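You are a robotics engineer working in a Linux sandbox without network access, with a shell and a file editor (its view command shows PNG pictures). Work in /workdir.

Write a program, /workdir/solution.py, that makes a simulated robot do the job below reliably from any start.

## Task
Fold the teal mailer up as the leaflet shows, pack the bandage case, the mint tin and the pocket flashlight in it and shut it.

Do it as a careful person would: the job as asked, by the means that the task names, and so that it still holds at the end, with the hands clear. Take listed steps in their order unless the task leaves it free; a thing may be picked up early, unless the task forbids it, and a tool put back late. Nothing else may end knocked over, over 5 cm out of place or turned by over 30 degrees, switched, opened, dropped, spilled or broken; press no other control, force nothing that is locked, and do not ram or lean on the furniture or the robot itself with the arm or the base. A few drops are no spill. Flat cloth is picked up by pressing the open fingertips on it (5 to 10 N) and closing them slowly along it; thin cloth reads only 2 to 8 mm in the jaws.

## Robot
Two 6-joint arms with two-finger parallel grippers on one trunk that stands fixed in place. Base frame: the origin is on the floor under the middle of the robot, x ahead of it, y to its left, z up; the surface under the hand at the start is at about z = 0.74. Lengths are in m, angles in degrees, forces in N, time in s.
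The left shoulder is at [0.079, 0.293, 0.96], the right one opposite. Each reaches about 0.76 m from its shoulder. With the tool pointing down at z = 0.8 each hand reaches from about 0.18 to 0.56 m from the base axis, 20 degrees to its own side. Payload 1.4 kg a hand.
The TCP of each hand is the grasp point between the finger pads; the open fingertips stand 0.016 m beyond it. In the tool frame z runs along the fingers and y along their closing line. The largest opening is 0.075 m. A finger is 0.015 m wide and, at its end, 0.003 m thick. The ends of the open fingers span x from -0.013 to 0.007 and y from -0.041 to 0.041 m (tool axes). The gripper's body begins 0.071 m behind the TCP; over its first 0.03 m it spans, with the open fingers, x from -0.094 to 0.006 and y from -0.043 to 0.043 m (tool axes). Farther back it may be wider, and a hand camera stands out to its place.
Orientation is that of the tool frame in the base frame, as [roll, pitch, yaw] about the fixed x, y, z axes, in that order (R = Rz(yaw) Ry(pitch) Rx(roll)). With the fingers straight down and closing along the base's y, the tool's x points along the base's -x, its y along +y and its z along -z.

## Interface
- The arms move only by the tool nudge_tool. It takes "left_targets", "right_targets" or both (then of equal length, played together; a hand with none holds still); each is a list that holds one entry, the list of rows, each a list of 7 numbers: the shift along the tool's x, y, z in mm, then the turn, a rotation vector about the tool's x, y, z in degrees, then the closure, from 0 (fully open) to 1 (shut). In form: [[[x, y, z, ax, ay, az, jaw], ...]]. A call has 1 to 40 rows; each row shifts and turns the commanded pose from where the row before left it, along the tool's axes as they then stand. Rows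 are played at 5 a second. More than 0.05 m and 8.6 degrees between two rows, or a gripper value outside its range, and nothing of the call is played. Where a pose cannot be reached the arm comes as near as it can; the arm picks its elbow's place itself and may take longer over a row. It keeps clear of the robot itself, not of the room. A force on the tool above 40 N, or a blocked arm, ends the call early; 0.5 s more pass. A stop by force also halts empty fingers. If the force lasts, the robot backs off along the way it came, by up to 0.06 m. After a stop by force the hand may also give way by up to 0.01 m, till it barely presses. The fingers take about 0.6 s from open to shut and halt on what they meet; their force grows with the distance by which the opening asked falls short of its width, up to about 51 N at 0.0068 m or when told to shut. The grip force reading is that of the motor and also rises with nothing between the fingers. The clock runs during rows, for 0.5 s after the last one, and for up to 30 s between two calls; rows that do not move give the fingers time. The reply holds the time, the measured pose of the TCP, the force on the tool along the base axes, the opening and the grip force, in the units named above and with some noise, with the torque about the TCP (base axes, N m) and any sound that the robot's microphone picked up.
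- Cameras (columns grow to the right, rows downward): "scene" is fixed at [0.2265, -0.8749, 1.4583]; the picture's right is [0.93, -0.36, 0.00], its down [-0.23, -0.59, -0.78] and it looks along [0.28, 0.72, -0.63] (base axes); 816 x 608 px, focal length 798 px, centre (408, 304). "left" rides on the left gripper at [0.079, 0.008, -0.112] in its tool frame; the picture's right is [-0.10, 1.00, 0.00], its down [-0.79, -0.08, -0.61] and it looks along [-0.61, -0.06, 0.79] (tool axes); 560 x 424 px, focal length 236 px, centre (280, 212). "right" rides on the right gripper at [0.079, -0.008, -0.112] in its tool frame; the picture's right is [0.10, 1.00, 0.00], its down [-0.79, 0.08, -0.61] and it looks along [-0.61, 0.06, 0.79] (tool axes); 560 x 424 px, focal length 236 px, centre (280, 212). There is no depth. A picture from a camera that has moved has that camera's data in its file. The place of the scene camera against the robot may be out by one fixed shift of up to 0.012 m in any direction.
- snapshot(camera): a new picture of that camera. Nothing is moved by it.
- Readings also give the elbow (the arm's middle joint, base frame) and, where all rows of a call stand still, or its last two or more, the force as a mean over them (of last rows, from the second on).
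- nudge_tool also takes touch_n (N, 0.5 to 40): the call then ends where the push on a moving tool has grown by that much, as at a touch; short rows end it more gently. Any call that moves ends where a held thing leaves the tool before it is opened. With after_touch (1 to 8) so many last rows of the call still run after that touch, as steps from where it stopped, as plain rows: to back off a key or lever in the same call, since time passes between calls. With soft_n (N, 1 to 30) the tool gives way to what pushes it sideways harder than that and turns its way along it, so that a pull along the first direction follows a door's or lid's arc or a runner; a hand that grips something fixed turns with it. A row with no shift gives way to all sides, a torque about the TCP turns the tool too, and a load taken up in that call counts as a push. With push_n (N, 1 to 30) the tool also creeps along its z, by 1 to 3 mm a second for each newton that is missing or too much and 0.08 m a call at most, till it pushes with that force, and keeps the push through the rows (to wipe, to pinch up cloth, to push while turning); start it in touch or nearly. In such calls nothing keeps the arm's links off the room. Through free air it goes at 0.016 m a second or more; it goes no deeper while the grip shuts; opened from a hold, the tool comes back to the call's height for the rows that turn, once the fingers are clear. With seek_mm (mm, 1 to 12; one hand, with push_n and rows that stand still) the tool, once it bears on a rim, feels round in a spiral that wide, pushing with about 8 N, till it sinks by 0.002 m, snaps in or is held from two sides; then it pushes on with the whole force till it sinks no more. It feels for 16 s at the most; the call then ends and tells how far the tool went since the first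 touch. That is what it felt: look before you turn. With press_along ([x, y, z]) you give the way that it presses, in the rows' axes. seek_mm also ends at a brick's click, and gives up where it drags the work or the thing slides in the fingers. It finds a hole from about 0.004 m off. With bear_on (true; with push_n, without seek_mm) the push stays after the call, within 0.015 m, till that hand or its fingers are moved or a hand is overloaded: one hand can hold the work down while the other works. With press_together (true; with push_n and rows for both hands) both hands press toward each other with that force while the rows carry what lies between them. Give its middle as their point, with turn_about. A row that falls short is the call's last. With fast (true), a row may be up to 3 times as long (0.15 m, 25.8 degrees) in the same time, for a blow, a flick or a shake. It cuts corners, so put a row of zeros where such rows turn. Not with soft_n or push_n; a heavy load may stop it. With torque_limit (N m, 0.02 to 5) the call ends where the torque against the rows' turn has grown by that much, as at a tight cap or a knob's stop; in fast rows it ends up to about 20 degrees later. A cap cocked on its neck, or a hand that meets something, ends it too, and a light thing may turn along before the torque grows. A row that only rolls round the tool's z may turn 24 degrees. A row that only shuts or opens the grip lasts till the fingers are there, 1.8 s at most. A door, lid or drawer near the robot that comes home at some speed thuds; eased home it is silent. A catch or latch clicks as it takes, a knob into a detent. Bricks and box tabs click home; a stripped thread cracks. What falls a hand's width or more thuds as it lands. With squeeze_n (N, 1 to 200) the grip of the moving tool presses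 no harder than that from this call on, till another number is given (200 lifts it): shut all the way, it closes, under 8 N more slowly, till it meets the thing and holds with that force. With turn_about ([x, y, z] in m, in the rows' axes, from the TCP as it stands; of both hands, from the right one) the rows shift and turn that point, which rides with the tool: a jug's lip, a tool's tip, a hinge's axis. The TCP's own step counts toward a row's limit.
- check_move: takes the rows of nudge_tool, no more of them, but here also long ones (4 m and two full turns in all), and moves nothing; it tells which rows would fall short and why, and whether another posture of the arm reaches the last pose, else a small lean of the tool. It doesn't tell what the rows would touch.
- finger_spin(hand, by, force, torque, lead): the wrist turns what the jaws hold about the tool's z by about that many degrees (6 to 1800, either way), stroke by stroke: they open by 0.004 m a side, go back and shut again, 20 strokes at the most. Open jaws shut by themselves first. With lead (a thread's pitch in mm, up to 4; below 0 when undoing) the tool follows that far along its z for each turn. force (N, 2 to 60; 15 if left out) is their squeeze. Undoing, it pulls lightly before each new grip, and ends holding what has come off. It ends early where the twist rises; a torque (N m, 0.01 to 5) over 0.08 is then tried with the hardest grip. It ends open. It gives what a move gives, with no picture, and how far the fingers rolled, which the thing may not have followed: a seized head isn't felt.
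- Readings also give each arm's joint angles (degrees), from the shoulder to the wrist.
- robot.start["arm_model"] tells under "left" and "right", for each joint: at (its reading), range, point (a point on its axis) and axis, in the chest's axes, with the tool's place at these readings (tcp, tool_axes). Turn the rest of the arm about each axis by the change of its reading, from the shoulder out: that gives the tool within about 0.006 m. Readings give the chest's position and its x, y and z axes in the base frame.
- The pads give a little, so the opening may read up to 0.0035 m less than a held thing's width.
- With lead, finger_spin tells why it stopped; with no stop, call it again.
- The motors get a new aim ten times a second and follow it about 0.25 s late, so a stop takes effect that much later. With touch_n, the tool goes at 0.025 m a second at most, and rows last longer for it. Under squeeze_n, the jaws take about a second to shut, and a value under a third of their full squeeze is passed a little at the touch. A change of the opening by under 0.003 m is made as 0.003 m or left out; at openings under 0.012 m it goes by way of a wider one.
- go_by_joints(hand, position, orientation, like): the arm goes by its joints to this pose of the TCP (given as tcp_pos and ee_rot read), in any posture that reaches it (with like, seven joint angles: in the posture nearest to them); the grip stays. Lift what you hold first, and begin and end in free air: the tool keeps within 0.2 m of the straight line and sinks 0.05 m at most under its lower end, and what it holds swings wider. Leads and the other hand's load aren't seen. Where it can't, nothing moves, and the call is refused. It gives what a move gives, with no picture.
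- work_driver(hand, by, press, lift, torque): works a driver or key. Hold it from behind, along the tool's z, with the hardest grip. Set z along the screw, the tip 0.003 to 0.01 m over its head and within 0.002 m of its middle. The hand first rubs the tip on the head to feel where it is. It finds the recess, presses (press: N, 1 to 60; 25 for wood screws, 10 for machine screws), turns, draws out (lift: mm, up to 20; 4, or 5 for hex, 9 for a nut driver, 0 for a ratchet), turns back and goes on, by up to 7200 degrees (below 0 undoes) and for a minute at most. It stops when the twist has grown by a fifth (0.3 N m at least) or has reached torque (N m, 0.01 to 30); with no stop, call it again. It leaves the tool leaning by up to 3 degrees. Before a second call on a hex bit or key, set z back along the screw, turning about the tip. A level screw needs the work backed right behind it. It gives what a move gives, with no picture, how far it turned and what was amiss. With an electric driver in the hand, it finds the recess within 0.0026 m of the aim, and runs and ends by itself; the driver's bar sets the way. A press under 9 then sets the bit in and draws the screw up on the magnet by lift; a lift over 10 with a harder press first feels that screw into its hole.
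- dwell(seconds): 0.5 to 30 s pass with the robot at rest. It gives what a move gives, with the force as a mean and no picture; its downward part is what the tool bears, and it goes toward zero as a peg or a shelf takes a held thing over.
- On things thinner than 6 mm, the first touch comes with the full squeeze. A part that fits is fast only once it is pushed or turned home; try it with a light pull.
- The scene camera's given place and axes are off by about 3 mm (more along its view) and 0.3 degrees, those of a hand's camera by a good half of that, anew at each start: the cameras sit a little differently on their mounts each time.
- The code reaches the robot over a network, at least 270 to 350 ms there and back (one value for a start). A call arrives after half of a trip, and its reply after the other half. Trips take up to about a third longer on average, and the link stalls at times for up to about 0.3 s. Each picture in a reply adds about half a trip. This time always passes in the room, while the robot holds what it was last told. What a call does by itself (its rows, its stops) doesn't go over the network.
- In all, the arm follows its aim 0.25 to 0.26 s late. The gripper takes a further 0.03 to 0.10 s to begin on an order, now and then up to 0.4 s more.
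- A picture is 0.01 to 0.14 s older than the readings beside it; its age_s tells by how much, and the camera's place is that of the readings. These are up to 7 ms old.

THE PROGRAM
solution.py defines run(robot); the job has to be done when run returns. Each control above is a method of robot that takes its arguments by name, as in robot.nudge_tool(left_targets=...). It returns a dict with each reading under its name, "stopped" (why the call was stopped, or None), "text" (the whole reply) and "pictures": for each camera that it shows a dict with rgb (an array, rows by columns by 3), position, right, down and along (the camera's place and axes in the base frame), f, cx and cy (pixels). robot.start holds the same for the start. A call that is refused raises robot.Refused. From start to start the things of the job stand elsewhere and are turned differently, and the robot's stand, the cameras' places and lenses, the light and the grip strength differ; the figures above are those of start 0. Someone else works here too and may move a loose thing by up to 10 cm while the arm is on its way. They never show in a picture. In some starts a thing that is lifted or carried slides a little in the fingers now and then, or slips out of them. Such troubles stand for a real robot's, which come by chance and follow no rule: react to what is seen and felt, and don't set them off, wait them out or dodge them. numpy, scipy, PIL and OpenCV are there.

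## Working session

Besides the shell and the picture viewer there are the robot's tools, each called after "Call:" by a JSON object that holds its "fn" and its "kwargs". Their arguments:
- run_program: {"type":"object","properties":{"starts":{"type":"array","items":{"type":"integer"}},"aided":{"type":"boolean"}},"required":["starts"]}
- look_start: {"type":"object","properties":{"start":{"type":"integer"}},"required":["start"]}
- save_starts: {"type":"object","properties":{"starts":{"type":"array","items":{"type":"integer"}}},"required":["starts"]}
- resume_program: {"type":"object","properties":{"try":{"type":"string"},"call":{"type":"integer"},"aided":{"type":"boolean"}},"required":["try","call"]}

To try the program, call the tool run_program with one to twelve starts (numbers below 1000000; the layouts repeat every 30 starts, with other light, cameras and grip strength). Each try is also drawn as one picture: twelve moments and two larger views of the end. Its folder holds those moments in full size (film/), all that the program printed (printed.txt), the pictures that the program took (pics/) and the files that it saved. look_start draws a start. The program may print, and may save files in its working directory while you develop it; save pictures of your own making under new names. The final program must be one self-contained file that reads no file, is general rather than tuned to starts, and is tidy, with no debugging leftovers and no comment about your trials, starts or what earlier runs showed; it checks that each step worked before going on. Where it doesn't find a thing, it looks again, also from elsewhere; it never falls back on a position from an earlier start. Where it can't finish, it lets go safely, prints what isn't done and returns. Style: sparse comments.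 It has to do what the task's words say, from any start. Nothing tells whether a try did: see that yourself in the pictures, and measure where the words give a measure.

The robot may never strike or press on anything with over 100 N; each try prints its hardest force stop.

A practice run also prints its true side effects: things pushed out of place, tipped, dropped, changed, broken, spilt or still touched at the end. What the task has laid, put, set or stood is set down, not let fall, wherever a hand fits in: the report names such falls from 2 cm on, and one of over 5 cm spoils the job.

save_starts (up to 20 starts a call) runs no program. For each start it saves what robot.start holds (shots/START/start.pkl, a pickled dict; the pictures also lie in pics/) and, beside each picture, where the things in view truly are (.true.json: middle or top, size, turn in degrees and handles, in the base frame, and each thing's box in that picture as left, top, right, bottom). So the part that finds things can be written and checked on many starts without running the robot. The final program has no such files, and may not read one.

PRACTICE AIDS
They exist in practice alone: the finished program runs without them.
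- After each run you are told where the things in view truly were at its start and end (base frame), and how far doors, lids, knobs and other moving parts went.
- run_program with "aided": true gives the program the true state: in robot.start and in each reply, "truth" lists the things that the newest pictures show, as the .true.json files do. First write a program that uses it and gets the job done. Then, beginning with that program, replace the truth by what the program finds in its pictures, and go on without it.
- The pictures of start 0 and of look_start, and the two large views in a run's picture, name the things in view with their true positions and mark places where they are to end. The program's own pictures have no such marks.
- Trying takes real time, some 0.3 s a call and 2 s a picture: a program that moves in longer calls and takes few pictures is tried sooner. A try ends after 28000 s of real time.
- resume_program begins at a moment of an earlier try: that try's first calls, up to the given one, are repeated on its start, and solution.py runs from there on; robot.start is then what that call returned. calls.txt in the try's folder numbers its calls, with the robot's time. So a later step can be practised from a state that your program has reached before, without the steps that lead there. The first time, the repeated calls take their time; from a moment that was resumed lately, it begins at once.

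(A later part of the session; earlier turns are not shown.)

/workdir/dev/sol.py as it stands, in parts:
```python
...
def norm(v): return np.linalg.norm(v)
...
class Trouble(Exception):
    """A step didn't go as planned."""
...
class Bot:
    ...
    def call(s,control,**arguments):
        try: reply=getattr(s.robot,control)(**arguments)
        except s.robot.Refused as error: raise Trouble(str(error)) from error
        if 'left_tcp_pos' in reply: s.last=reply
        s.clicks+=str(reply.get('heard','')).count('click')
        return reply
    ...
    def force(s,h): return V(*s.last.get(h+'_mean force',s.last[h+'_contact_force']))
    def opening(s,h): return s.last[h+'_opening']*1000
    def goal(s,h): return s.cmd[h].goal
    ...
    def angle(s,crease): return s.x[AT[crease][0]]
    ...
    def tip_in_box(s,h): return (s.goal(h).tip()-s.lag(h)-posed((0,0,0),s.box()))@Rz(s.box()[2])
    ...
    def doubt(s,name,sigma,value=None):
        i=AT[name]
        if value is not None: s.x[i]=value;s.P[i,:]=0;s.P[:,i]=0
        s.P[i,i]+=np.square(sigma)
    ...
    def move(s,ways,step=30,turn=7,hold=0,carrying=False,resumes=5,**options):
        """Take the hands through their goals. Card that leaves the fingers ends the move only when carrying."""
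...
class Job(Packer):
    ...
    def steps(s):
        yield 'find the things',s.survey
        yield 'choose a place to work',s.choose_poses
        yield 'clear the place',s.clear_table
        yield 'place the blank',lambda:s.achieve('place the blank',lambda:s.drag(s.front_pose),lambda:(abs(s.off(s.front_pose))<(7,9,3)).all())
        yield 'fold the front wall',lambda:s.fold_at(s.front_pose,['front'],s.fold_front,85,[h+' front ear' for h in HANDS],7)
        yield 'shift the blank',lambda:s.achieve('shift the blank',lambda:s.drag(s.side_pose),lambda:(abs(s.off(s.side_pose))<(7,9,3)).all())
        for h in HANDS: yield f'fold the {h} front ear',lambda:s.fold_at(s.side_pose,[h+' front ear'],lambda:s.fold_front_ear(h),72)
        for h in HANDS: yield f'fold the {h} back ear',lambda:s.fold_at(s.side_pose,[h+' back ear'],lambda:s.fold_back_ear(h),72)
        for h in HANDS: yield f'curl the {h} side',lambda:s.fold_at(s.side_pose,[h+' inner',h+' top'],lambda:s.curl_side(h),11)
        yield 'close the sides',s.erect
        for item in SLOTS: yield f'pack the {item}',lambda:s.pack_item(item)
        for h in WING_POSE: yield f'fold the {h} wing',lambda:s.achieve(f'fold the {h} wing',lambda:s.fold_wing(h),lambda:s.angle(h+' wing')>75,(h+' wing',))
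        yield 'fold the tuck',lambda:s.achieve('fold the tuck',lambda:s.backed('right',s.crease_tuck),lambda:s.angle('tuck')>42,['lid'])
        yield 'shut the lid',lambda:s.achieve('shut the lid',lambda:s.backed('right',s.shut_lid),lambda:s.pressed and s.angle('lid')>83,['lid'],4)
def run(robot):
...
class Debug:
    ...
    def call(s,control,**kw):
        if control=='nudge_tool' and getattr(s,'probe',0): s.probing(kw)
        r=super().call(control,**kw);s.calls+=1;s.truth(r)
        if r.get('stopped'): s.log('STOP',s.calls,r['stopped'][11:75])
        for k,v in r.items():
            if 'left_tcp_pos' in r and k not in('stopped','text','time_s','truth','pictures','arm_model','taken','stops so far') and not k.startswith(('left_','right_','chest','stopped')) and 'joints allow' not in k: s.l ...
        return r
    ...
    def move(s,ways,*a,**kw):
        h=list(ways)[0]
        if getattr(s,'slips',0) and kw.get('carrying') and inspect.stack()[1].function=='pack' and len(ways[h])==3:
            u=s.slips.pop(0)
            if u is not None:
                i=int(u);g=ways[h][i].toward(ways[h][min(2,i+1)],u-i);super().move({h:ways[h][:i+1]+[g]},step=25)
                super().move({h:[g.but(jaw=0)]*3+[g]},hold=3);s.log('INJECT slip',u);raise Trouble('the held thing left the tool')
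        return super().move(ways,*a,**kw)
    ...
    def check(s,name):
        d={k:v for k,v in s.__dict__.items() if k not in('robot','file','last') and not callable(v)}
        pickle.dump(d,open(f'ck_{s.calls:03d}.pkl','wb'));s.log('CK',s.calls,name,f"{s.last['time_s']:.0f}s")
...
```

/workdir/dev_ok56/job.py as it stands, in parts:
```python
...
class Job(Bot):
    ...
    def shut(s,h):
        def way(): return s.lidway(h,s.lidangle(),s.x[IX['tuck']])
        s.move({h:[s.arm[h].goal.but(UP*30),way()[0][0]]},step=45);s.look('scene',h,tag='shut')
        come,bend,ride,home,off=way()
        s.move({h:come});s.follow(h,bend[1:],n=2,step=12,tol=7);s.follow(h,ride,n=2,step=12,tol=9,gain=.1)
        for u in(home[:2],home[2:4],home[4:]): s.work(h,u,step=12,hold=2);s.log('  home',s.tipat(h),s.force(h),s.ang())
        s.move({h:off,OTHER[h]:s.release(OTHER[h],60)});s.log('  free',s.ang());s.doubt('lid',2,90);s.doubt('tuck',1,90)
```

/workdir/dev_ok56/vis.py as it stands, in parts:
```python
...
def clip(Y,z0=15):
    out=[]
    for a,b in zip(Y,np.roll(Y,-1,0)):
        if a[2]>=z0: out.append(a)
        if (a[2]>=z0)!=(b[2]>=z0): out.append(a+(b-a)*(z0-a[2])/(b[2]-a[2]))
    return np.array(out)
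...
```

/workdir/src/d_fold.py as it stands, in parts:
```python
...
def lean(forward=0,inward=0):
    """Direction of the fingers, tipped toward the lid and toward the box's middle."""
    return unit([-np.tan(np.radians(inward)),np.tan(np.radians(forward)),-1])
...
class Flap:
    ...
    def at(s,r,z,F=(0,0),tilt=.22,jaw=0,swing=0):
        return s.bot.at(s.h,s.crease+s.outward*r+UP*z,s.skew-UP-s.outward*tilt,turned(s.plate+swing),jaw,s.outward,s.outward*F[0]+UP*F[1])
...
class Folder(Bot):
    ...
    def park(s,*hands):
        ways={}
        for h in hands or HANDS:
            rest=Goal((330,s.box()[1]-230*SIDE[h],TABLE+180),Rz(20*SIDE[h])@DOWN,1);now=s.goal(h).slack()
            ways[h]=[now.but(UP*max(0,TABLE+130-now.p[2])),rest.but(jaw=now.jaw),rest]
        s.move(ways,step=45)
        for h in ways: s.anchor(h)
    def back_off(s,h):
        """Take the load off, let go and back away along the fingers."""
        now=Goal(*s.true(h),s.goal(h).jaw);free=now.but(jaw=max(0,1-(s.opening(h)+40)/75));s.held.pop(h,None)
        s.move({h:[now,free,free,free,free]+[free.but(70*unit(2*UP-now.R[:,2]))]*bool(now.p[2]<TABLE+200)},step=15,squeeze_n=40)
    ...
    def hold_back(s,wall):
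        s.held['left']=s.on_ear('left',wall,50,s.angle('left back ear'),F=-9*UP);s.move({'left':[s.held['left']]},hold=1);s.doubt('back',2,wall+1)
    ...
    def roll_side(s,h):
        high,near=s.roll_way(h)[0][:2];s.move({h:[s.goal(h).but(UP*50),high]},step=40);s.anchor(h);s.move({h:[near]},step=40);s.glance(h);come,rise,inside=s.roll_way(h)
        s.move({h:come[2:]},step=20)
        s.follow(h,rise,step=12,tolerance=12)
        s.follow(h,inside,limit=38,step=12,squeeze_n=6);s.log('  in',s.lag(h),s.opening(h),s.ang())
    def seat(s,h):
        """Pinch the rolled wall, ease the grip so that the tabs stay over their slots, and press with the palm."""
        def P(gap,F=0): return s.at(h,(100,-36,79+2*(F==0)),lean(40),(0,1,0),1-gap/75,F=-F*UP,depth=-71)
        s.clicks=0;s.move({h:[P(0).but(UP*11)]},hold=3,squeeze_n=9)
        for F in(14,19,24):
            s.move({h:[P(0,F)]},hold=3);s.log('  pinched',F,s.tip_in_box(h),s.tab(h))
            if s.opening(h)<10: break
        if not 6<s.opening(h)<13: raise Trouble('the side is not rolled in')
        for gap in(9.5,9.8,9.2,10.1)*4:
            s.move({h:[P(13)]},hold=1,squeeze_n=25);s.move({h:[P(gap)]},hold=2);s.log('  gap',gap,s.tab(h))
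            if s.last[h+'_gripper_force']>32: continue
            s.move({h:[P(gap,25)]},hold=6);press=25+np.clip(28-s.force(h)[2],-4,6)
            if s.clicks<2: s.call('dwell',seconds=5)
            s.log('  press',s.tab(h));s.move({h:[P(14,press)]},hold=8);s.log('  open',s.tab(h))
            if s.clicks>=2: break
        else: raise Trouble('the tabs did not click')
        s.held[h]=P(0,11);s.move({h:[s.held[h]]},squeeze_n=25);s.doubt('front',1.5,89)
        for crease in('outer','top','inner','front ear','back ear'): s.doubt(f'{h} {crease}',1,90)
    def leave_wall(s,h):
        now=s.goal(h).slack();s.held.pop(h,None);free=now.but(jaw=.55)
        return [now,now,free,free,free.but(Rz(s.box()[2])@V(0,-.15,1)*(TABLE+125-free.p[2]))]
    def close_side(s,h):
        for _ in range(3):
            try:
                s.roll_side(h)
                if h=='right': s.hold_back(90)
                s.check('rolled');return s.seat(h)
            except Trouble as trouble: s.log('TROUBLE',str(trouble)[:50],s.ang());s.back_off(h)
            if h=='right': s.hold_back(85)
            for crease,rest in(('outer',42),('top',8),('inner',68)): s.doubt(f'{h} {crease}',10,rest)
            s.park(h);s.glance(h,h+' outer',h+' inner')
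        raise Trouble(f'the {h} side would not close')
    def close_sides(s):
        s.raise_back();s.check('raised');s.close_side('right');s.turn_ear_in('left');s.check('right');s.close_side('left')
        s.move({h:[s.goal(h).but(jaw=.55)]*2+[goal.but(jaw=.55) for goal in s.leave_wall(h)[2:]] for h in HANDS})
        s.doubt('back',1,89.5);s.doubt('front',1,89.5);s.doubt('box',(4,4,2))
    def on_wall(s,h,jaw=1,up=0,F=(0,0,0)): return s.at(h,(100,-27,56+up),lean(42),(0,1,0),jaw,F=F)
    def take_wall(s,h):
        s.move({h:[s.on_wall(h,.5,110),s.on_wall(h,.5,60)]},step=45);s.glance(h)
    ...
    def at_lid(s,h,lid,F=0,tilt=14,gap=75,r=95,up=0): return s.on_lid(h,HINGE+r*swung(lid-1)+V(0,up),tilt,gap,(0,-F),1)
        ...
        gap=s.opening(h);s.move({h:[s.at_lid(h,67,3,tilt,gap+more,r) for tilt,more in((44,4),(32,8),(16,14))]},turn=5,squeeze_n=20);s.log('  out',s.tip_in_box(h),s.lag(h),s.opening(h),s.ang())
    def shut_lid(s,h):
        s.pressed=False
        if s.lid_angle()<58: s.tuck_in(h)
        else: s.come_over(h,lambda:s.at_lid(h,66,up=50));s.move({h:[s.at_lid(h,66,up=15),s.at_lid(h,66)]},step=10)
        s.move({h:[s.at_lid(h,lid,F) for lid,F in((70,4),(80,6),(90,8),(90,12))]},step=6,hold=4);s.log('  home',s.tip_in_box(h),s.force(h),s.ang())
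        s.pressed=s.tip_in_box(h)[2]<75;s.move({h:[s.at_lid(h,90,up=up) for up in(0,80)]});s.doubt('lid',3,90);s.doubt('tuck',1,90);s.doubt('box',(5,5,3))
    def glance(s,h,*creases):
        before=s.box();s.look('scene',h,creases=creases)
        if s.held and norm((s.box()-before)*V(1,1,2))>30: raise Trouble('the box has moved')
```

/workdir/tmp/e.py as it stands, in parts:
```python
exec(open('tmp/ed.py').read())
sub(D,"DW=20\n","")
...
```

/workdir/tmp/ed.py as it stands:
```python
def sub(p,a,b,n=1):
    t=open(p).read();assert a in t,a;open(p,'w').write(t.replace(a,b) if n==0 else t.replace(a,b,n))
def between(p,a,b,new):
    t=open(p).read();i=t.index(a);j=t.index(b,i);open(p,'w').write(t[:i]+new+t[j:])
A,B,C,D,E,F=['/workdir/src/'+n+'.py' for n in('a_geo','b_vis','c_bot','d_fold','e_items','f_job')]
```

View /workdir/tmp/v98.png

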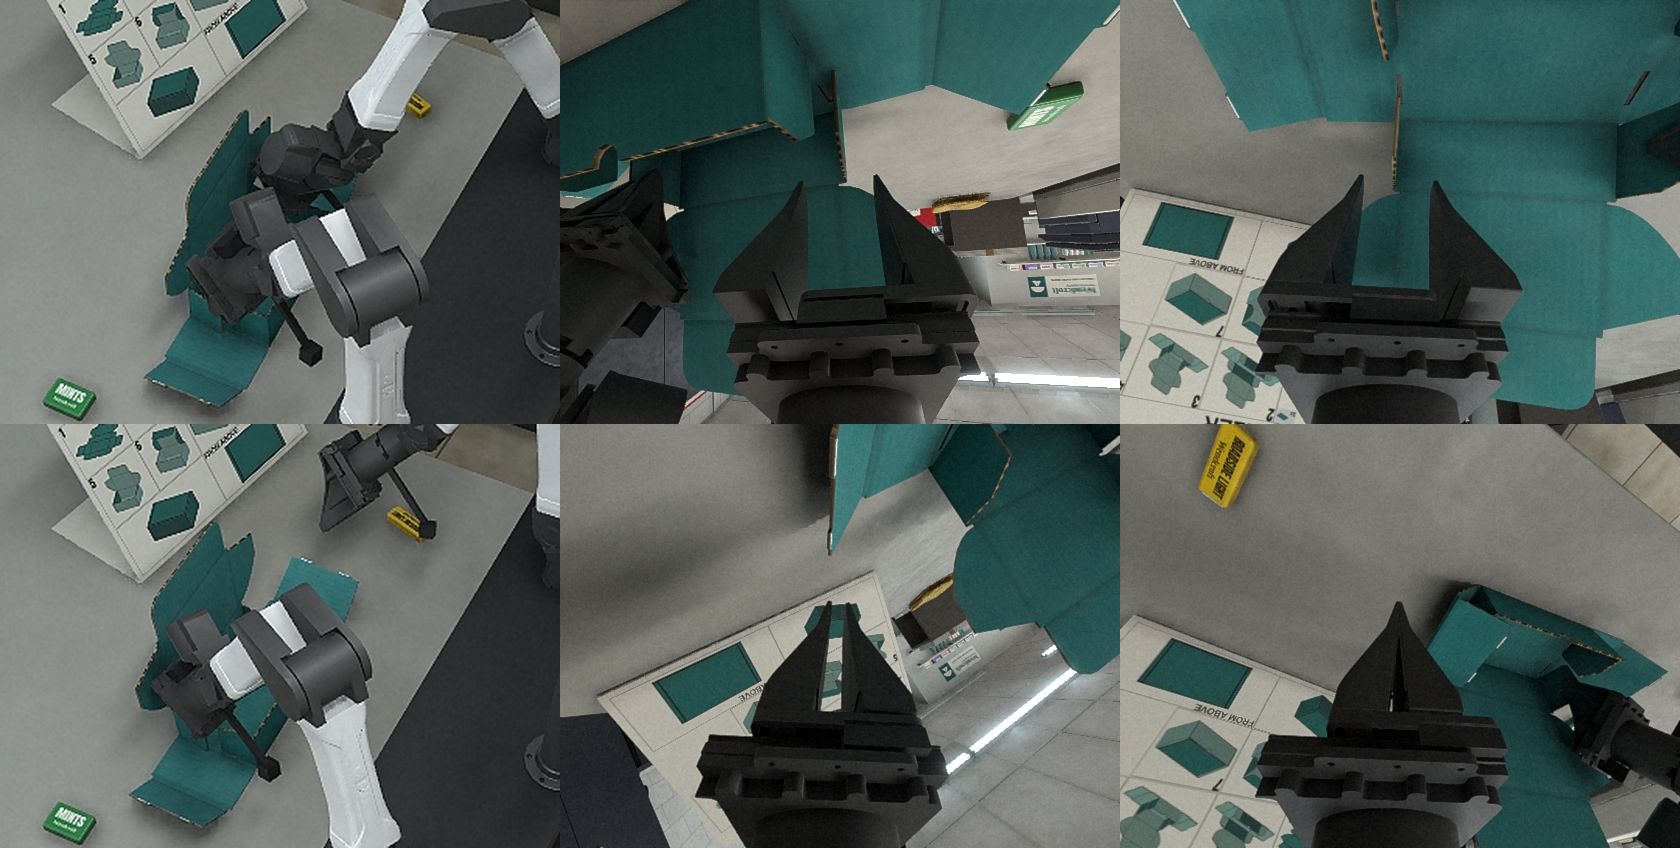

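Call:
{"fn": "resume_program", "kwargs": {"try": "124_start98", "call": 274, "aided": true}}

```text
start 98: the program ran to its end; ended at 542 s after 3 calls; force stops 0; side effects: welcome box left back ear is still touched; welcome box right side is still touched; welcome box right inner is still touched; welcome box left dust is still touched; welcome box right roll is still touched; picture: runs/131_start98/film.png
truly, at the start (base frame, m): teal mailer middle [0.32, 0.07, 0.741], turned -96.0 degrees; bandage case middle [0.322, 0.437, 0.748], turned 51.0 degrees; teal mailer inside top [0.324, 0.07, 0.743], turned -96.0 degrees; mint tin middle [0.483, 0.277, 0.748], turned 130.0 degrees; pocket flashlight middle [0.311, -0.382, 0.748], turned 20.0 degrees; teal mailer right outer wall middle [0.305, -0.068, 0.741], turned to 0.0 degrees (shut 90.0, open 0.0); teal mailer right wall top middle [0.301, -0.106, 0.741], turned to 0.0 degrees (shut 90.0, open 0.0); teal mailer right front ear middle [0.212, -0.046, 0.741], turned to -0.0 degrees (shut 90.0, open 0.0); teal mailer right inner wall middle [0.297, -0.144, 0.741], turned to 0.0 degrees (shut 90.0, open 0.0); teal mailer right back ear middle [0.402, -0.067, 0.741], turned to 0.0 degrees (shut 90.0, open 0.0); teal mailer left outer wall middle [0.335, 0.209, 0.741], turned to 0.0 degrees (shut 90.0, open 0.0); teal mailer left wall top middle [0.339, 0.247, 0.741], turned to 0.0 degrees (shut 90.0, open 0.0); teal mailer left inner wall middle [0.343, 0.285, 0.741], turned to 0.0 degrees (shut 90.0, open 0.0); teal mailer front wall middle [0.224, 0.081, 0.741], turned to 0.0 degrees (shut 90.0, open 0.0); teal mailer left front ear middle [0.239, 0.208, 0.741], turned to -0.0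 degrees (shut 90.0, open 0.0); teal mailer left back ear middle [0.429, 0.187, 0.741], turned to 0.0 degrees (shut 90.0, open 0.0)
truly, at the end (base frame, m): teal mailer middle [0.398, 0.026, 0.741], turned -87.0 degrees; bandage case middle [0.322, 0.437, 0.748], turned 51.0 degrees; mint tin middle [0.509, 0.321, 0.748], turned -177.0 degrees; pocket flashlight middle [0.343, -0.384, 0.748], turned -18.0 degrees; teal mailer right outer wall middle [0.404, -0.077, 0.777], turned to 90.0 degrees (shut 90.0, open 0.0); teal mailer right inner wall middle [0.404, -0.07, 0.78], turned to 110.1 degrees (shut 90.0, open 0.0); teal mailer left back ear middle [0.426, 0.135, 0.775], turned to 75.1 degrees (shut 90.0, open 0.0); teal mailer right wall top middle [0.404, -0.073, 0.814], turned to 69.9 degrees (shut 90.0, open 0.0); teal mailer right front ear middle [0.371, -0.075, 0.775], turned to 89.6 degrees (shut 90.0, open 0.0); teal mailer left front ear middle [0.359, 0.123, 0.775], turned to 93.1 degrees (shut 90.0, open 0.0); teal mailer left outer wall middle [0.39, 0.165, 0.742], turned to 0.1 degrees (shut 90.0, open 0.0); teal mailer left wall top middle [0.387, 0.204, 0.742], turned to 2.2 degrees (shut 90.0, open 0.0); teal mailer left lid wing middle [0.453, 0.149, 0.873], turned to -1.8 degrees (shut 90.0, open 0.0); teal mailer left inner wall middle [0.385, 0.235, 0.763], turned to 35.0 degrees (shut 90.0, open 0.0); teal mailer back wall middle [0.459, 0.03, 0.777], turned to 90.9 degrees (shut 90.0, open 0.0); teal mailer right lid wing middle [0.466, -0.088, 0.873], turned to 0.5 degrees (shut 90.0, open 0.0)
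truly, parts that move: teal mailer right outer wall turns from 90 (shut) to 0 (open) degrees: 0 at the start, 0 to 90.4 on the way, 90 at the end; teal mailer right wall top turns from 90 (shut) to 0 (open) degrees: 0 at the start, 0 to 69.9 on the way, 69.9 at the end; teal mailer right front ear turns from 90 (shut) to 0 (open) degrees: -0 at the start, -78.9 to 163.2 on the way, 89.6 at the end; teal mailer right inner wall turns from 90 (shut) to 0 (open) degrees: 0 at the start, 0 to 139.1 on the way, 110.1 at the end; teal mailer right back ear turns from 90 (shut) to 0 (open) degrees: 0 at the start, 0 to 172 on the way, 89.6 at the end; teal mailer left outer wall turns from 90 (shut) to 0 (open) degrees: 0 at the start, -0.1 to 1.6 on the way, 0.1 at the end; teal mailer left wall top turns from 90 (shut) to 0 (open) degrees: 0 at the start, 0 to 14.5 on the way, 2.2 at the end; teal mailer left inner wall turns from 90 (shut) to 0 (open) degrees: 0 at the start, 0 to 73.7 on the way, 35 at the end
{'left_tcp_pos': [0.4071, 0.1466, 0.774], 'left_ee_rot': [-178.3, 33.2, 171.6], 'left_contact_force': [2.8, 0.8, 2.5], 'left_mean force': [2.74, 0.66, 3.81], 'left_opening': 0.0029, 'left_gripper_force': 4.5, 'right_tcp_pos': [0.4087, -0.0712, 0.767], 'right_ee_rot': [174.0, 40.3, 176.1], 'right_contact_force': [-1.3, -0.3, 25.5], 'right_mean force': [-1.48, -0.13, 26.41], 'right_opening': 0.0099, 'right_gripper_force': 2.5}
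{'right outer wall': 90.0, 'right inner wall': 110.1, 'right back ear': 89.6, 'left back ear': 75.1, 'right wall top': 69.9, 'right front ear': 89.6, 'left front ear': 93.1, 'left outer wall': 0.1, 'left wall top': 2.2, 'left lid wing': -1.7, 'left inner wall': 35.0, 'back wall': 90.9, 'right lid wing': 0.5} {'name': 'teal mailer', 'centre': [0.398, 0.026, 0.741], 'size': [0.206, 0.123, 0.003], 'yaw': -87.0, 'tilt': 0, 'foot_top_z': [0.74, 0.743]}
[96.81415909  1.78688592]
```

```bash
cd /workdir; cat > dev/ex.py <<'E'
import numpy as np
from scipy.spatial.transform import Rotation
ray=lambda a:np.array([np.cos(np.radians(a)),np.sin(np.radians(a))])
class X:
    def __init__(s,robot,yaw,jaws):
        s.r=robot;s.last=robot.start;s.jaw=jaws;s.T={}
        s.R={h:Rotation.from_euler('xyz',robot.start[h+'_ee_rot'],degrees=True).as_matrix() for h in('left','right')}
        s.B=Rotation.from_euler('z',yaw,degrees=True).as_matrix()
    def mv(s,h,d=(0,0,0),gap=None,n=3,hold=5,w=(0,0,0),**k):
        if gap is not None: s.jaw[h]=1-gap/75
        row=[*map(float,s.R[h].T@s.B@np.array(d)/n),*map(float,s.R[h].T@s.B@np.array(w)/n),s.jaw[h]]
        s.last=s.r.nudge_tool(**{h+'_targets':[[row]*n+[[0,0,0,0,0,0,s.jaw[h]]]*hold]},**k)
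    def st(s,tag):
        for c in('scene','left','right'):
            for t in s.r.snapshot(camera=c).get('truth') or []: s.T[t['name'].replace('teal mailer ','')]=t
        g=lambda n:s.T.get(n,{}).get('now',0);o,t,i=g('right outer wall'),g('right wall top'),g('right inner wall')
        p=np.array([103.2,1.25])+71.1*ray(o)+6.8*ray(o+t)+72.9*ray(o+t+i);r=s.last
        print(f"{tag:14} tab {p[0]:.1f},{p[1]:.1f} o{o} t{t} FW{g('front wall')} BW{g('back wall')} FE{g('right front ear')} z{s.T['right front ear']['centre'][2]} BE{g('right back ear')} g{r['right_opening']*1000:.1f}/{r['right_gripper_force']:.0f}",(np.array(r.get('right_mean force',r['right_contact_force']))@s.B).round(0),r.get('heard',''),r['stopped'] or '')
E
cat > solution.py <<'E'
import sys;sys.path.insert(0,'/workdir/dev')
from ex import *
def run(robot):
    x=X(robot,-87,{'left':1,'right':1-9.5/75});x.st('start')
    x.mv('left',(0,8,3));x.st('BW back');x.mv('left',(0,8,3));x.st('BW back');x.mv('left',(0,-16,-6));x.st('BW again')
    x.mv('right',(0,-15,0));x.st('Y-');x.mv('right',(0,30,0));x.st('Y+');x.mv('right',(0,-15,0))
    x.mv('right',(10,0,0));x.st('X+');x.mv('right',(-20,0,0));x.st('X-');x.mv('right',(10,0,0))
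    x.mv('right',(0,0,-6));x.st('harder');x.mv('right',(0,0,-6));x.st('harder')
E
```

```text
(no output)
```

Call:
{"fn": "resume_program", "kwargs": {"try": "124_start98", "call": 274, "aided": true}}

```text
start 98: the program ran to its end; ended at 583 s after 41 calls; force stops 0; side effects: welcome box left back ear is still touched; welcome box right side is still touched; welcome box right inner is still touched; welcome box left dust is still touched; welcome box right roll is still touched; picture: runs/132_start98/film.png
truly, at the start (base frame, m): teal mailer middle [0.32, 0.07, 0.741], turned -96.0 degrees; bandage case middle [0.322, 0.437, 0.748], turned 51.0 degrees; teal mailer inside top [0.324, 0.07, 0.743], turned -96.0 degrees; mint tin middle [0.483, 0.277, 0.748], turned 130.0 degrees; pocket flashlight middle [0.311, -0.382, 0.748], turned 20.0 degrees; teal mailer right outer wall middle [0.305, -0.068, 0.741], turned to 0.0 degrees (shut 90.0, open 0.0); teal mailer right wall top middle [0.301, -0.106, 0.741], turned to 0.0 degrees (shut 90.0, open 0.0); teal mailer right front ear middle [0.212, -0.046, 0.741], turned to -0.0 degrees (shut 90.0, open 0.0); teal mailer right inner wall middle [0.297, -0.144, 0.741], turned to 0.0 degrees (shut 90.0, open 0.0); teal mailer right back ear middle [0.402, -0.067, 0.741], turned to 0.0 degrees (shut 90.0, open 0.0); teal mailer left outer wall middle [0.335, 0.209, 0.741], turned to 0.0 degrees (shut 90.0, open 0.0); teal mailer left wall top middle [0.339, 0.247, 0.741], turned to 0.0 degrees (shut 90.0, open 0.0); teal mailer left inner wall middle [0.343, 0.285, 0.741], turned to 0.0 degrees (shut 90.0, open 0.0); teal mailer front wall middle [0.224, 0.081, 0.741], turned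 to 0.0 degrees (shut 90.0, open 0.0); teal mailer left front ear middle [0.239, 0.208, 0.741], turned to -0.0 degrees (shut 90.0, open 0.0); teal mailer left back ear middle [0.429, 0.187, 0.741], turned to 0.0 degrees (shut 90.0, open 0.0)
truly, at the end (base frame, m): teal mailer middle [0.397, 0.027, 0.742], turned -87.0 degrees; bandage case middle [0.322, 0.437, 0.748], turned 51.0 degrees; mint tin middle [0.509, 0.321, 0.748], turned -177.0 degrees; pocket flashlight middle [0.343, -0.384, 0.748], turned -18.0 degrees; teal mailer right outer wall middle [0.404, -0.076, 0.777], turned to 89.7 degrees (shut 90.0, open 0.0); teal mailer right inner wall middle [0.403, -0.07, 0.777], turned to 90.0 degrees (shut 90.0, open 0.0); teal mailer left back ear middle [0.425, 0.136, 0.776], turned to 74.4 degrees (shut 90.0, open 0.0); teal mailer right wall top middle [0.403, -0.073, 0.813], turned to 90.4 degrees (shut 90.0, open 0.0); teal mailer right front ear middle [0.37, -0.075, 0.775], turned to 89.6 degrees (shut 90.0, open 0.0); teal mailer left front ear middle [0.358, 0.124, 0.776], turned to 93.1 degrees (shut 90.0, open 0.0); teal mailer left outer wall middle [0.389, 0.166, 0.743], turned to 0.1 degrees (shut 90.0, open 0.0); teal mailer left wall top middle [0.387, 0.205, 0.743], turned to 2.2 degrees (shut 90.0, open 0.0); teal mailer left lid wing middle [0.453, 0.149, 0.874], turned to -2.0 degrees (shut 90.0, open 0.0); teal mailer left inner wall middle [0.385, 0.236, 0.764], turned to 35.0 degrees (shut 90.0, open 0.0); teal mailer back wall middle [0.458, 0.031, 0.778], turned to 90.7 degrees (shut 90.0, open 0.0); teal mailer right lid wing middle [0.466, -0.088, 0.873], turned to 0.5 degrees (shut 90.0, open 0.0)
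truly, parts that move: teal mailer right outer wall turns from 90 (shut) to 0 (open) degrees: 0 at the start, 0 to 90 on the way, 89.7 at the end; teal mailer right wall top turns from 90 (shut) to 0 (open) degrees: 0 at the start, 0 to 90.4 on the way, 90.4 at the end; teal mailer right front ear turns from 90 (shut) to 0 (open) degrees: -0 at the start, -0 to 89.6 on the way, 89.6 at the end; teal mailer right inner wall turns from 90 (shut) to 0 (open) degrees: 0 at the start, 0 to 110.1 on the way, 90 at the end; teal mailer right back ear turns from 90 (shut) to 0 (open) degrees: 0 at the start, 0 to 0 on the way, 0 at the end; teal mailer left outer wall turns from 90 (shut) to 0 (open) degrees: 0 at the start, 0 to 0.1 on the way, 0.1 at the end; teal mailer left wall top turns from 90 (shut) to 0 (open) degrees: 0 at the start, 0 to 2.2 on the way, 2.2 at the end; teal mailer left inner wall turns from 90 (shut) to 0 (open) degrees: 0 at the start, 0 to 35 on the way, 35 at the end
start          tab 96.8,1.8 o90.0 t69.9 FW0 BW90.9 FE89.6 z0.775 BE0 g9.9/2 [ 0. -1. 26.]  
BW back        tab 96.8,1.8 o90.0 t70.0 FW0 BW90.9 FE89.6 z0.775 BE0 g9.9/3 [-0. -1. 26.]  
BW back        tab 96.8,1.8 o90.0 t70.0 FW0 BW90.8 FE89.6 z0.775 BE0 g9.9/2 [ 0. -1. 26.]  
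BW again       tab 96.7,1.8 o90.0 t70.0 FW0 BW90.9 FE89.6 z0.775 BE0 g9.9/3 [ 0. -2. 28.]  
Y-             tab 96.9,1.8 o89.9 t70.3 FW0 BW91.0 FE89.6 z0.775 BE0 g10.3/5 [-3.  9. 23.]  
Y+             tab 96.9,-0.6 o89.7 t90.4 FW0 BW91.1 FE89.6 z0.775 BE0 g9.7/2 [ 0. -8. 32.] click, click 
X+             tab 96.9,-0.6 o89.7 t90.4 FW0 BW91.1 FE89.6 z0.775 BE0 g9.7/2 [-3.  2.  4.]  
X-             tab 96.9,-0.6 o89.8 t90.4 FW0 BW90.9 FE89.6 z0.775 BE0 g9.7/1 [ 3. -2.  3.]  
harder         tab 96.9,-0.6 o89.7 t90.4 FW0 BW90.8 FE89.6 z0.775 BE0 g9.7/1 [-1. -1.  9.]  
harder         tab 96.9,-0.6 o89.7 t90.4 FW0 BW90.7 FE89.6 z0.775 BE0 g9.7/2 [ 0. -3. 13.]
```

```bash
cd /workdir; cat > solution.py <<'E'
import sys;sys.path.insert(0,'/workdir/dev')
from ex import *
def run(robot):
    x=X(robot,-87,{'left':1,'right':1-9.5/75})
    for i in range(5):
        x.mv('right',(0,0,-3),n=2,hold=8);x.st('harder')
        if x.last.get('heard') or x.last['stopped']: break
E
```

```text
(no output)
```

Call:
{"fn": "resume_program", "kwargs": {"try": "124_start98", "call": 274, "aided": true}}

```text
start 98: the program ran to its end; ended at 550 s after 8 calls; force stops 0; side effects: welcome box left back ear is still touched; welcome box right side is still touched; welcome box right inner is still touched; welcome box left dust is still touched; welcome box right roll is still touched; picture: runs/133_start98/film.png
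truly, at the start (base frame, m): teal mailer middle [0.32, 0.07, 0.741], turned -96.0 degrees; bandage case middle [0.322, 0.437, 0.748], turned 51.0 degrees; teal mailer inside top [0.324, 0.07, 0.743], turned -96.0 degrees; mint tin middle [0.483, 0.277, 0.748], turned 130.0 degrees; pocket flashlight middle [0.311, -0.382, 0.748], turned 20.0 degrees; teal mailer right outer wall middle [0.305, -0.068, 0.741], turned to 0.0 degrees (shut 90.0, open 0.0); teal mailer right wall top middle [0.301, -0.106, 0.741], turned to 0.0 degrees (shut 90.0, open 0.0); teal mailer right front ear middle [0.212, -0.046, 0.741], turned to -0.0 degrees (shut 90.0, open 0.0); teal mailer right inner wall middle [0.297, -0.144, 0.741], turned to 0.0 degrees (shut 90.0, open 0.0); teal mailer right back ear middle [0.402, -0.067, 0.741], turned to 0.0 degrees (shut 90.0, open 0.0); teal mailer left outer wall middle [0.335, 0.209, 0.741], turned to 0.0 degrees (shut 90.0, open 0.0); teal mailer left wall top middle [0.339, 0.247, 0.741], turned to 0.0 degrees (shut 90.0, open 0.0); teal mailer left inner wall middle [0.343, 0.285, 0.741], turned to 0.0 degrees (shut 90.0, open 0.0); teal mailer front wall middle [0.224, 0.081, 0.741], turned to 0.0 degrees (shut 90.0, open 0.0); teal mailer left front ear middle [0.239, 0.208, 0.741], turned to -0.0 degrees (shut 90.0, open 0.0); teal mailer left back ear middle [0.429, 0.187, 0.741], turned to 0.0 degrees (shut 90.0, open 0.0)
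truly, at the end (base frame, m): teal mailer middle [0.398, 0.026, 0.741], turned -86.0 degrees; bandage case middle [0.322, 0.437, 0.748], turned 51.0 degrees; mint tin middle [0.509, 0.321, 0.748], turned -177.0 degrees; pocket flashlight middle [0.343, -0.384, 0.748], turned -18.0 degrees; teal mailer right outer wall middle [0.404, -0.077, 0.777], turned to 89.7 degrees (shut 90.0, open 0.0); teal mailer right inner wall middle [0.404, -0.07, 0.779], turned to 99.0 degrees (shut 90.0, open 0.0); teal mailer left back ear middle [0.425, 0.135, 0.775], turned to 75.0 degrees (shut 90.0, open 0.0); teal mailer right wall top middle [0.404, -0.074, 0.813], turned to 81.3 degrees (shut 90.0, open 0.0); teal mailer right front ear middle [0.371, -0.076, 0.775], turned to 89.6 degrees (shut 90.0, open 0.0); teal mailer left front ear middle [0.359, 0.123, 0.775], turned to 93.1 degrees (shut 90.0, open 0.0); teal mailer left outer wall middle [0.389, 0.165, 0.742], turned to 0.1 degrees (shut 90.0, open 0.0); teal mailer left wall top middle [0.387, 0.204, 0.742], turned to 2.2 degrees (shut 90.0, open 0.0); teal mailer left lid wing middle [0.452, 0.149, 0.873], turned to -2.0 degrees (shut 90.0, open 0.0); teal mailer left inner wall middle [0.385, 0.235, 0.763], turned to 35.0 degrees (shut 90.0, open 0.0); teal mailer back wall middle [0.459, 0.03, 0.777], turned to 91.1 degrees (shut 90.0, open 0.0); teal mailer right lid wing middle [0.466, -0.088, 0.873], turned to 0.5 degrees (shut 90.0, open 0.0)
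truly, parts that move: teal mailer right outer wall turns from 90 (shut) to 0 (open) degrees: 0 at the start, 0 to 90 on the way, 89.7 at the end; teal mailer right wall top turns from 90 (shut) to 0 (open) degrees: 0 at the start, 0 to 81.3 on the way, 81.3 at the end; teal mailer right front ear turns from 90 (shut) to 0 (open) degrees: -0 at the start, -0 to 89.6 on the way, 89.6 at the end; teal mailer right inner wall turns from 90 (shut) to 0 (open) degrees: 0 at the start, 0 to 110.1 on the way, 99 at the end; teal mailer right back ear turns from 90 (shut) to 0 (open) degrees: 0 at the start, 0 to 0 on the way, 0 at the end; teal mailer left outer wall turns from 90 (shut) to 0 (open) degrees: 0 at the start, 0 to 0.1 on the way, 0.1 at the end; teal mailer left wall top turns from 90 (shut) to 0 (open) degrees: 0 at the start, 0 to 2.2 on the way, 2.2 at the end; teal mailer left inner wall turns from 90 (shut) to 0 (open) degrees: 0 at the start, 0 to 35 on the way, 35 at the end
harder         tab 96.8,1.8 o89.9 t70.2 FW0 BW91.0 FE89.6 z0.775 BE0 g9.9/2 [ 0. -2. 28.]  
harder         tab 96.7,0.5 o89.7 t81.1 FW0 BW91.1 FE89.6 z0.775 BE0 g9.9/2 [-1. -2. 29.] click, click
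```

```bash
cd /workdir; cat > solution.py <<'E'
import sys;sys.path.insert(0,'/workdir/dev')
from ex import *
def run(robot):
    x=X(robot,-87,{'left':1,'right':1-9.5/75})
    for i in range(14):
        x.mv('right',(0,0,-4),n=2,hold=8);r=x.last;print(i,r['right_mean force'] if 'right_mean force' in r else r['right_contact_force'],r.get('heard'),r['stopped'])
        if r['stopped']: break
E
```

```text
(no output)
```

Call:
{"fn": "resume_program", "kwargs": {"try": "124_start98", "call": 274, "aided": true}}

```text
start 98: the program ran to its end; ended at 554 s after 5 calls; force stops 1, the hardest at 40 N; side effects: welcome box left back ear is still touched; welcome box right side is still touched; welcome box right inner is still touched; welcome box right roll is still touched; picture: runs/134_start98/film.png
truly, at the start (base frame, m): teal mailer middle [0.32, 0.07, 0.741], turned -96.0 degrees; bandage case middle [0.322, 0.437, 0.748], turned 51.0 degrees; teal mailer inside top [0.324, 0.07, 0.743], turned -96.0 degrees; mint tin middle [0.483, 0.277, 0.748], turned 130.0 degrees; pocket flashlight middle [0.311, -0.382, 0.748], turned 20.0 degrees; teal mailer right outer wall middle [0.305, -0.068, 0.741], turned to 0.0 degrees (shut 90.0, open 0.0); teal mailer right wall top middle [0.301, -0.106, 0.741], turned to 0.0 degrees (shut 90.0, open 0.0); teal mailer right front ear middle [0.212, -0.046, 0.741], turned to -0.0 degrees (shut 90.0, open 0.0); teal mailer right inner wall middle [0.297, -0.144, 0.741], turned to 0.0 degrees (shut 90.0, open 0.0); teal mailer right back ear middle [0.402, -0.067, 0.741], turned to 0.0 degrees (shut 90.0, open 0.0); teal mailer left outer wall middle [0.335, 0.209, 0.741], turned to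 0.0 degrees (shut 90.0, open 0.0); teal mailer left wall top middle [0.339, 0.247, 0.741], turned to 0.0 degrees (shut 90.0, open 0.0); teal mailer left inner wall middle [0.343, 0.285, 0.741], turned to 0.0 degrees (shut 90.0, open 0.0); teal mailer front wall middle [0.224, 0.081, 0.741], turned to 0.0 degrees (shut 90.0, open 0.0); teal mailer left front ear middle [0.239, 0.208, 0.741], turned to -0.0 degrees (shut 90.0, open 0.0); teal mailer left back ear middle [0.429, 0.187, 0.741], turned to 0.0 degrees (shut 90.0, open 0.0)
truly, at the end (base frame, m): teal mailer middle [0.4, 0.027, 0.742], turned -87.0 degrees; bandage case middle [0.322, 0.437, 0.748], turned 51.0 degrees; mint tin middle [0.509, 0.321, 0.748], turned -177.0 degrees; pocket flashlight middle [0.343, -0.384, 0.748], turned -18.0 degrees; teal mailer right outer wall middle [0.406, -0.077, 0.778], turned to 89.7 degrees (shut 90.0, open 0.0); teal mailer right inner wall middle [0.405, -0.07, 0.778], turned to 90.8 degrees (shut 90.0, open 0.0); teal mailer left back ear middle [0.428, 0.135, 0.777], turned to 75.3 degrees (shut 90.0, open 0.0); teal mailer right wall top middle [0.405, -0.074, 0.813], turned to 89.6 degrees (shut 90.0, open 0.0); teal mailer right front ear middle [0.372, -0.075, 0.775], turned to 89.6 degrees (shut 90.0, open 0.0); teal mailer left front ear middle [0.362, 0.123, 0.776], turned to 93.1 degrees (shut 90.0, open 0.0); teal mailer left outer wall middle [0.393, 0.165, 0.743], turned to 0.1 degrees (shut 90.0, open 0.0); teal mailer left wall top middle [0.391, 0.204, 0.743], turned to 2.2 degrees (shut 90.0, open 0.0); teal mailer left lid wing middle [0.454, 0.148, 0.875], turned to -1.5 degrees (shut 90.0, open 0.0); teal mailer left inner wall middle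 [0.389, 0.235, 0.765], turned to 35.0 degrees (shut 90.0, open 0.0); teal mailer back wall middle [0.461, 0.03, 0.778], turned to 91.0 degrees (shut 90.0, open 0.0); teal mailer right lid wing middle [0.466, -0.089, 0.874], turned to 0.5 degrees (shut 90.0, open 0.0)
truly, parts that move: teal mailer right outer wall turns from 90 (shut) to 0 (open) degrees: 0 at the start, 0 to 90 on the way, 89.7 at the end; teal mailer right wall top turns from 90 (shut) to 0 (open) degrees: 0 at the start, 0 to 89.6 on the way, 89.6 at the end; teal mailer right front ear turns from 90 (shut) to 0 (open) degrees: -0 at the start, -0 to 89.6 on the way, 89.6 at the end; teal mailer right inner wall turns from 90 (shut) to 0 (open) degrees: 0 at the start, 0 to 110.1 on the way, 90.8 at the end; teal mailer right back ear turns from 90 (shut) to 0 (open) degrees: 0 at the start, 0 to 0 on the way, 0 at the end; teal mailer left outer wall turns from 90 (shut) to 0 (open) degrees: 0 at the start, 0 to 0.1 on the way, 0.1 at the end; teal mailer left wall top turns from 90 (shut) to 0 (open) degrees: 0 at the start, 0 to 2.2 on the way, 2.2 at the end; teal mailer left inner wall turns from 90 (shut) to 0 (open) degrees: 0 at the start, 0 to 35 on the way, 35 at the end
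0 [-2.29, 0.02, 29.23] None None
1 [-2.46, 0.79, 30.77] click, click None
2 [-2.93, 0.56, 32.6] None None
3 [-3.47, 0.33, 36.43] None None
4 [-2.2, -0.6, 5.0] None stopped in row 3 (right hand): the force on the tool passed its limit at 40 N (the readings are from after the stop); the commanded pose is now the measured one
```

```bash
cd /workdir; python3 - <<'E'
exec(open('tmp/ed.py').read())
src=open('src/d_fold.py').read()
a=src.index("    def seat(s,h):");b=src.index("    def leave_wall(s,h):")
new='''    def on_roll(s,h,gap,F=0): return s.at(h,(100,-36,79+2*(F==0)),lean(40),(0,1,0),1-gap/75,F=-F*UP,depth=-71)
    def seat(s,h):
        """Pinch the rolled wall, ease the grip so that the tabs stay over their slots, and press with the palm."""
        def P(gap,F=0): return s.on_roll(h,gap,F)
        def press(gap,reading,hold):
            s.move({h:[P(gap,norm(s.goal(h).F)+np.clip(reading-s.force(h)[2],-4,5))]},hold=hold);s.log('  press',reading,norm(s.goal(h).F),s.tab(h))
        s.move({h:[P(0).but(UP*11)]},hold=3,squeeze_n=9)
        for F in(14,19,24):
            s.move({h:[P(0,F)]},hold=3);s.log('  pinched',F,s.tip_in_box(h),s.tab(h))
            if s.opening(h)<10: break
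        if not 6<s.opening(h)<13: raise Trouble('the side is not rolled in')
        for gap in(9.5,9.8,9.2,10.1)*4:
            s.move({h:[P(13)]},hold=1,squeeze_n=25);s.move({h:[P(gap)]},hold=2);s.log('  gap',gap,s.tab(h))
            if s.last[h+'_gripper_force']>32: continue
            s.move({h:[P(gap,25)]},hold=6)
            for reading in(28,31,34):
                if s.clicks<2: press(gap,reading,10)
            press(14,31,8)
            if s.clicks>=2: return press(14,33,8)
'''
src=src[:a]+new+src[b:]
a=src.index("    def close_side(s,h):");b=src.index("    def close_sides(s):")
new='''    def close_side(s,h):
        s.clicks=0
        for _ in range(3):
            try:
                s.roll_side(h)
                if h=='right': s.hold_back(90)
                s.check('rolled');s.seat(h)
            except Trouble as trouble: s.log('TROUBLE',str(trouble)[:50],s.ang())
            if s.clicks>=2: break
            s.back_off(h)
            if h=='right': s.hold_back(85)
            for crease,rest in(('outer',42),('top',8),('inner',68)): s.doubt(f'{h} {crease}',10,rest)
            s.park(h);s.glance(h,h+' outer',h+' inner')
        else: raise Trouble(f'the {h} side would not close')
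        s.held[h]=s.on_roll(h,0,11);s.move({h:[s.held[h]]},squeeze_n=25);s.doubt('front',1.5,89)
        for crease in('outer','top','inner','front ear','back ear'): s.doubt(f'{h} {crease}',1,90)
'''
src=src[:a]+new+src[b:]
open('src/d_fold.py','w').write(src)
sub(D,"""        s.pressed=s.tip_in_box(h)[2]<75;s.move({h:[s.at_lid(h,90,up=up) for up in(0,80)]});s.doubt('lid',3,90);s.doubt('tuck',1,90);s.doubt('box',(5,5,3))""",
"""        s.pressed=s.tip_in_box(h)[2]<75;s.call('dwell',seconds=20)
        s.move({h:[s.at_lid(h,90,F) for F in(9,6,4,2,0)]+[s.at_lid(h,90,up=up) for up in(2,4,7,11,18,80)]});s.doubt('lid',8,80);s.doubt('tuck',1,99);s.doubt('box',(5,5,3))""")
sub(D,"""    def shut_lid(s,h):
""","""    def shut_lid(s,h):
        \"\"\"Hold the lid down while its crease relaxes, and take it for ajar until the pictures show it shut.\"\"\"
""")
sub(F,"s.angle('lid')>83","s.angle('lid')>84.5")
E
tmp/rs; cat solution.py; cat tmp/sum
```

```text
import sys; sys.path.insert(0,'/workdir/dev')
from sol import *
def run(robot):
    s=Dev(robot)
    pass
    s.go()
#!/bin/bash
for d in $(ls -d /workdir/runs/*|tail -${1:-1}); do echo "#### $(basename $d)"; awk '/^==/{st=$0; sub(/ cpu.*/,"",st); pr=0} /^CK/{ if($0 !~ /END|GAVE/){k=$3" "$4" "$5" "$6" "$7; sub(/ [0-9]+s.*/,"",k); if(k==last && k !~ /move the/) print "  again: "$0; last=k} } /TROUBLE|^STOP|GAVE UP|END|Error|Traceback|^could|^cannot|short|out of reach/{ if(!pr){print st; pr=1}; print "  " substr($0,1,150)}' $d/log.txt; done
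```

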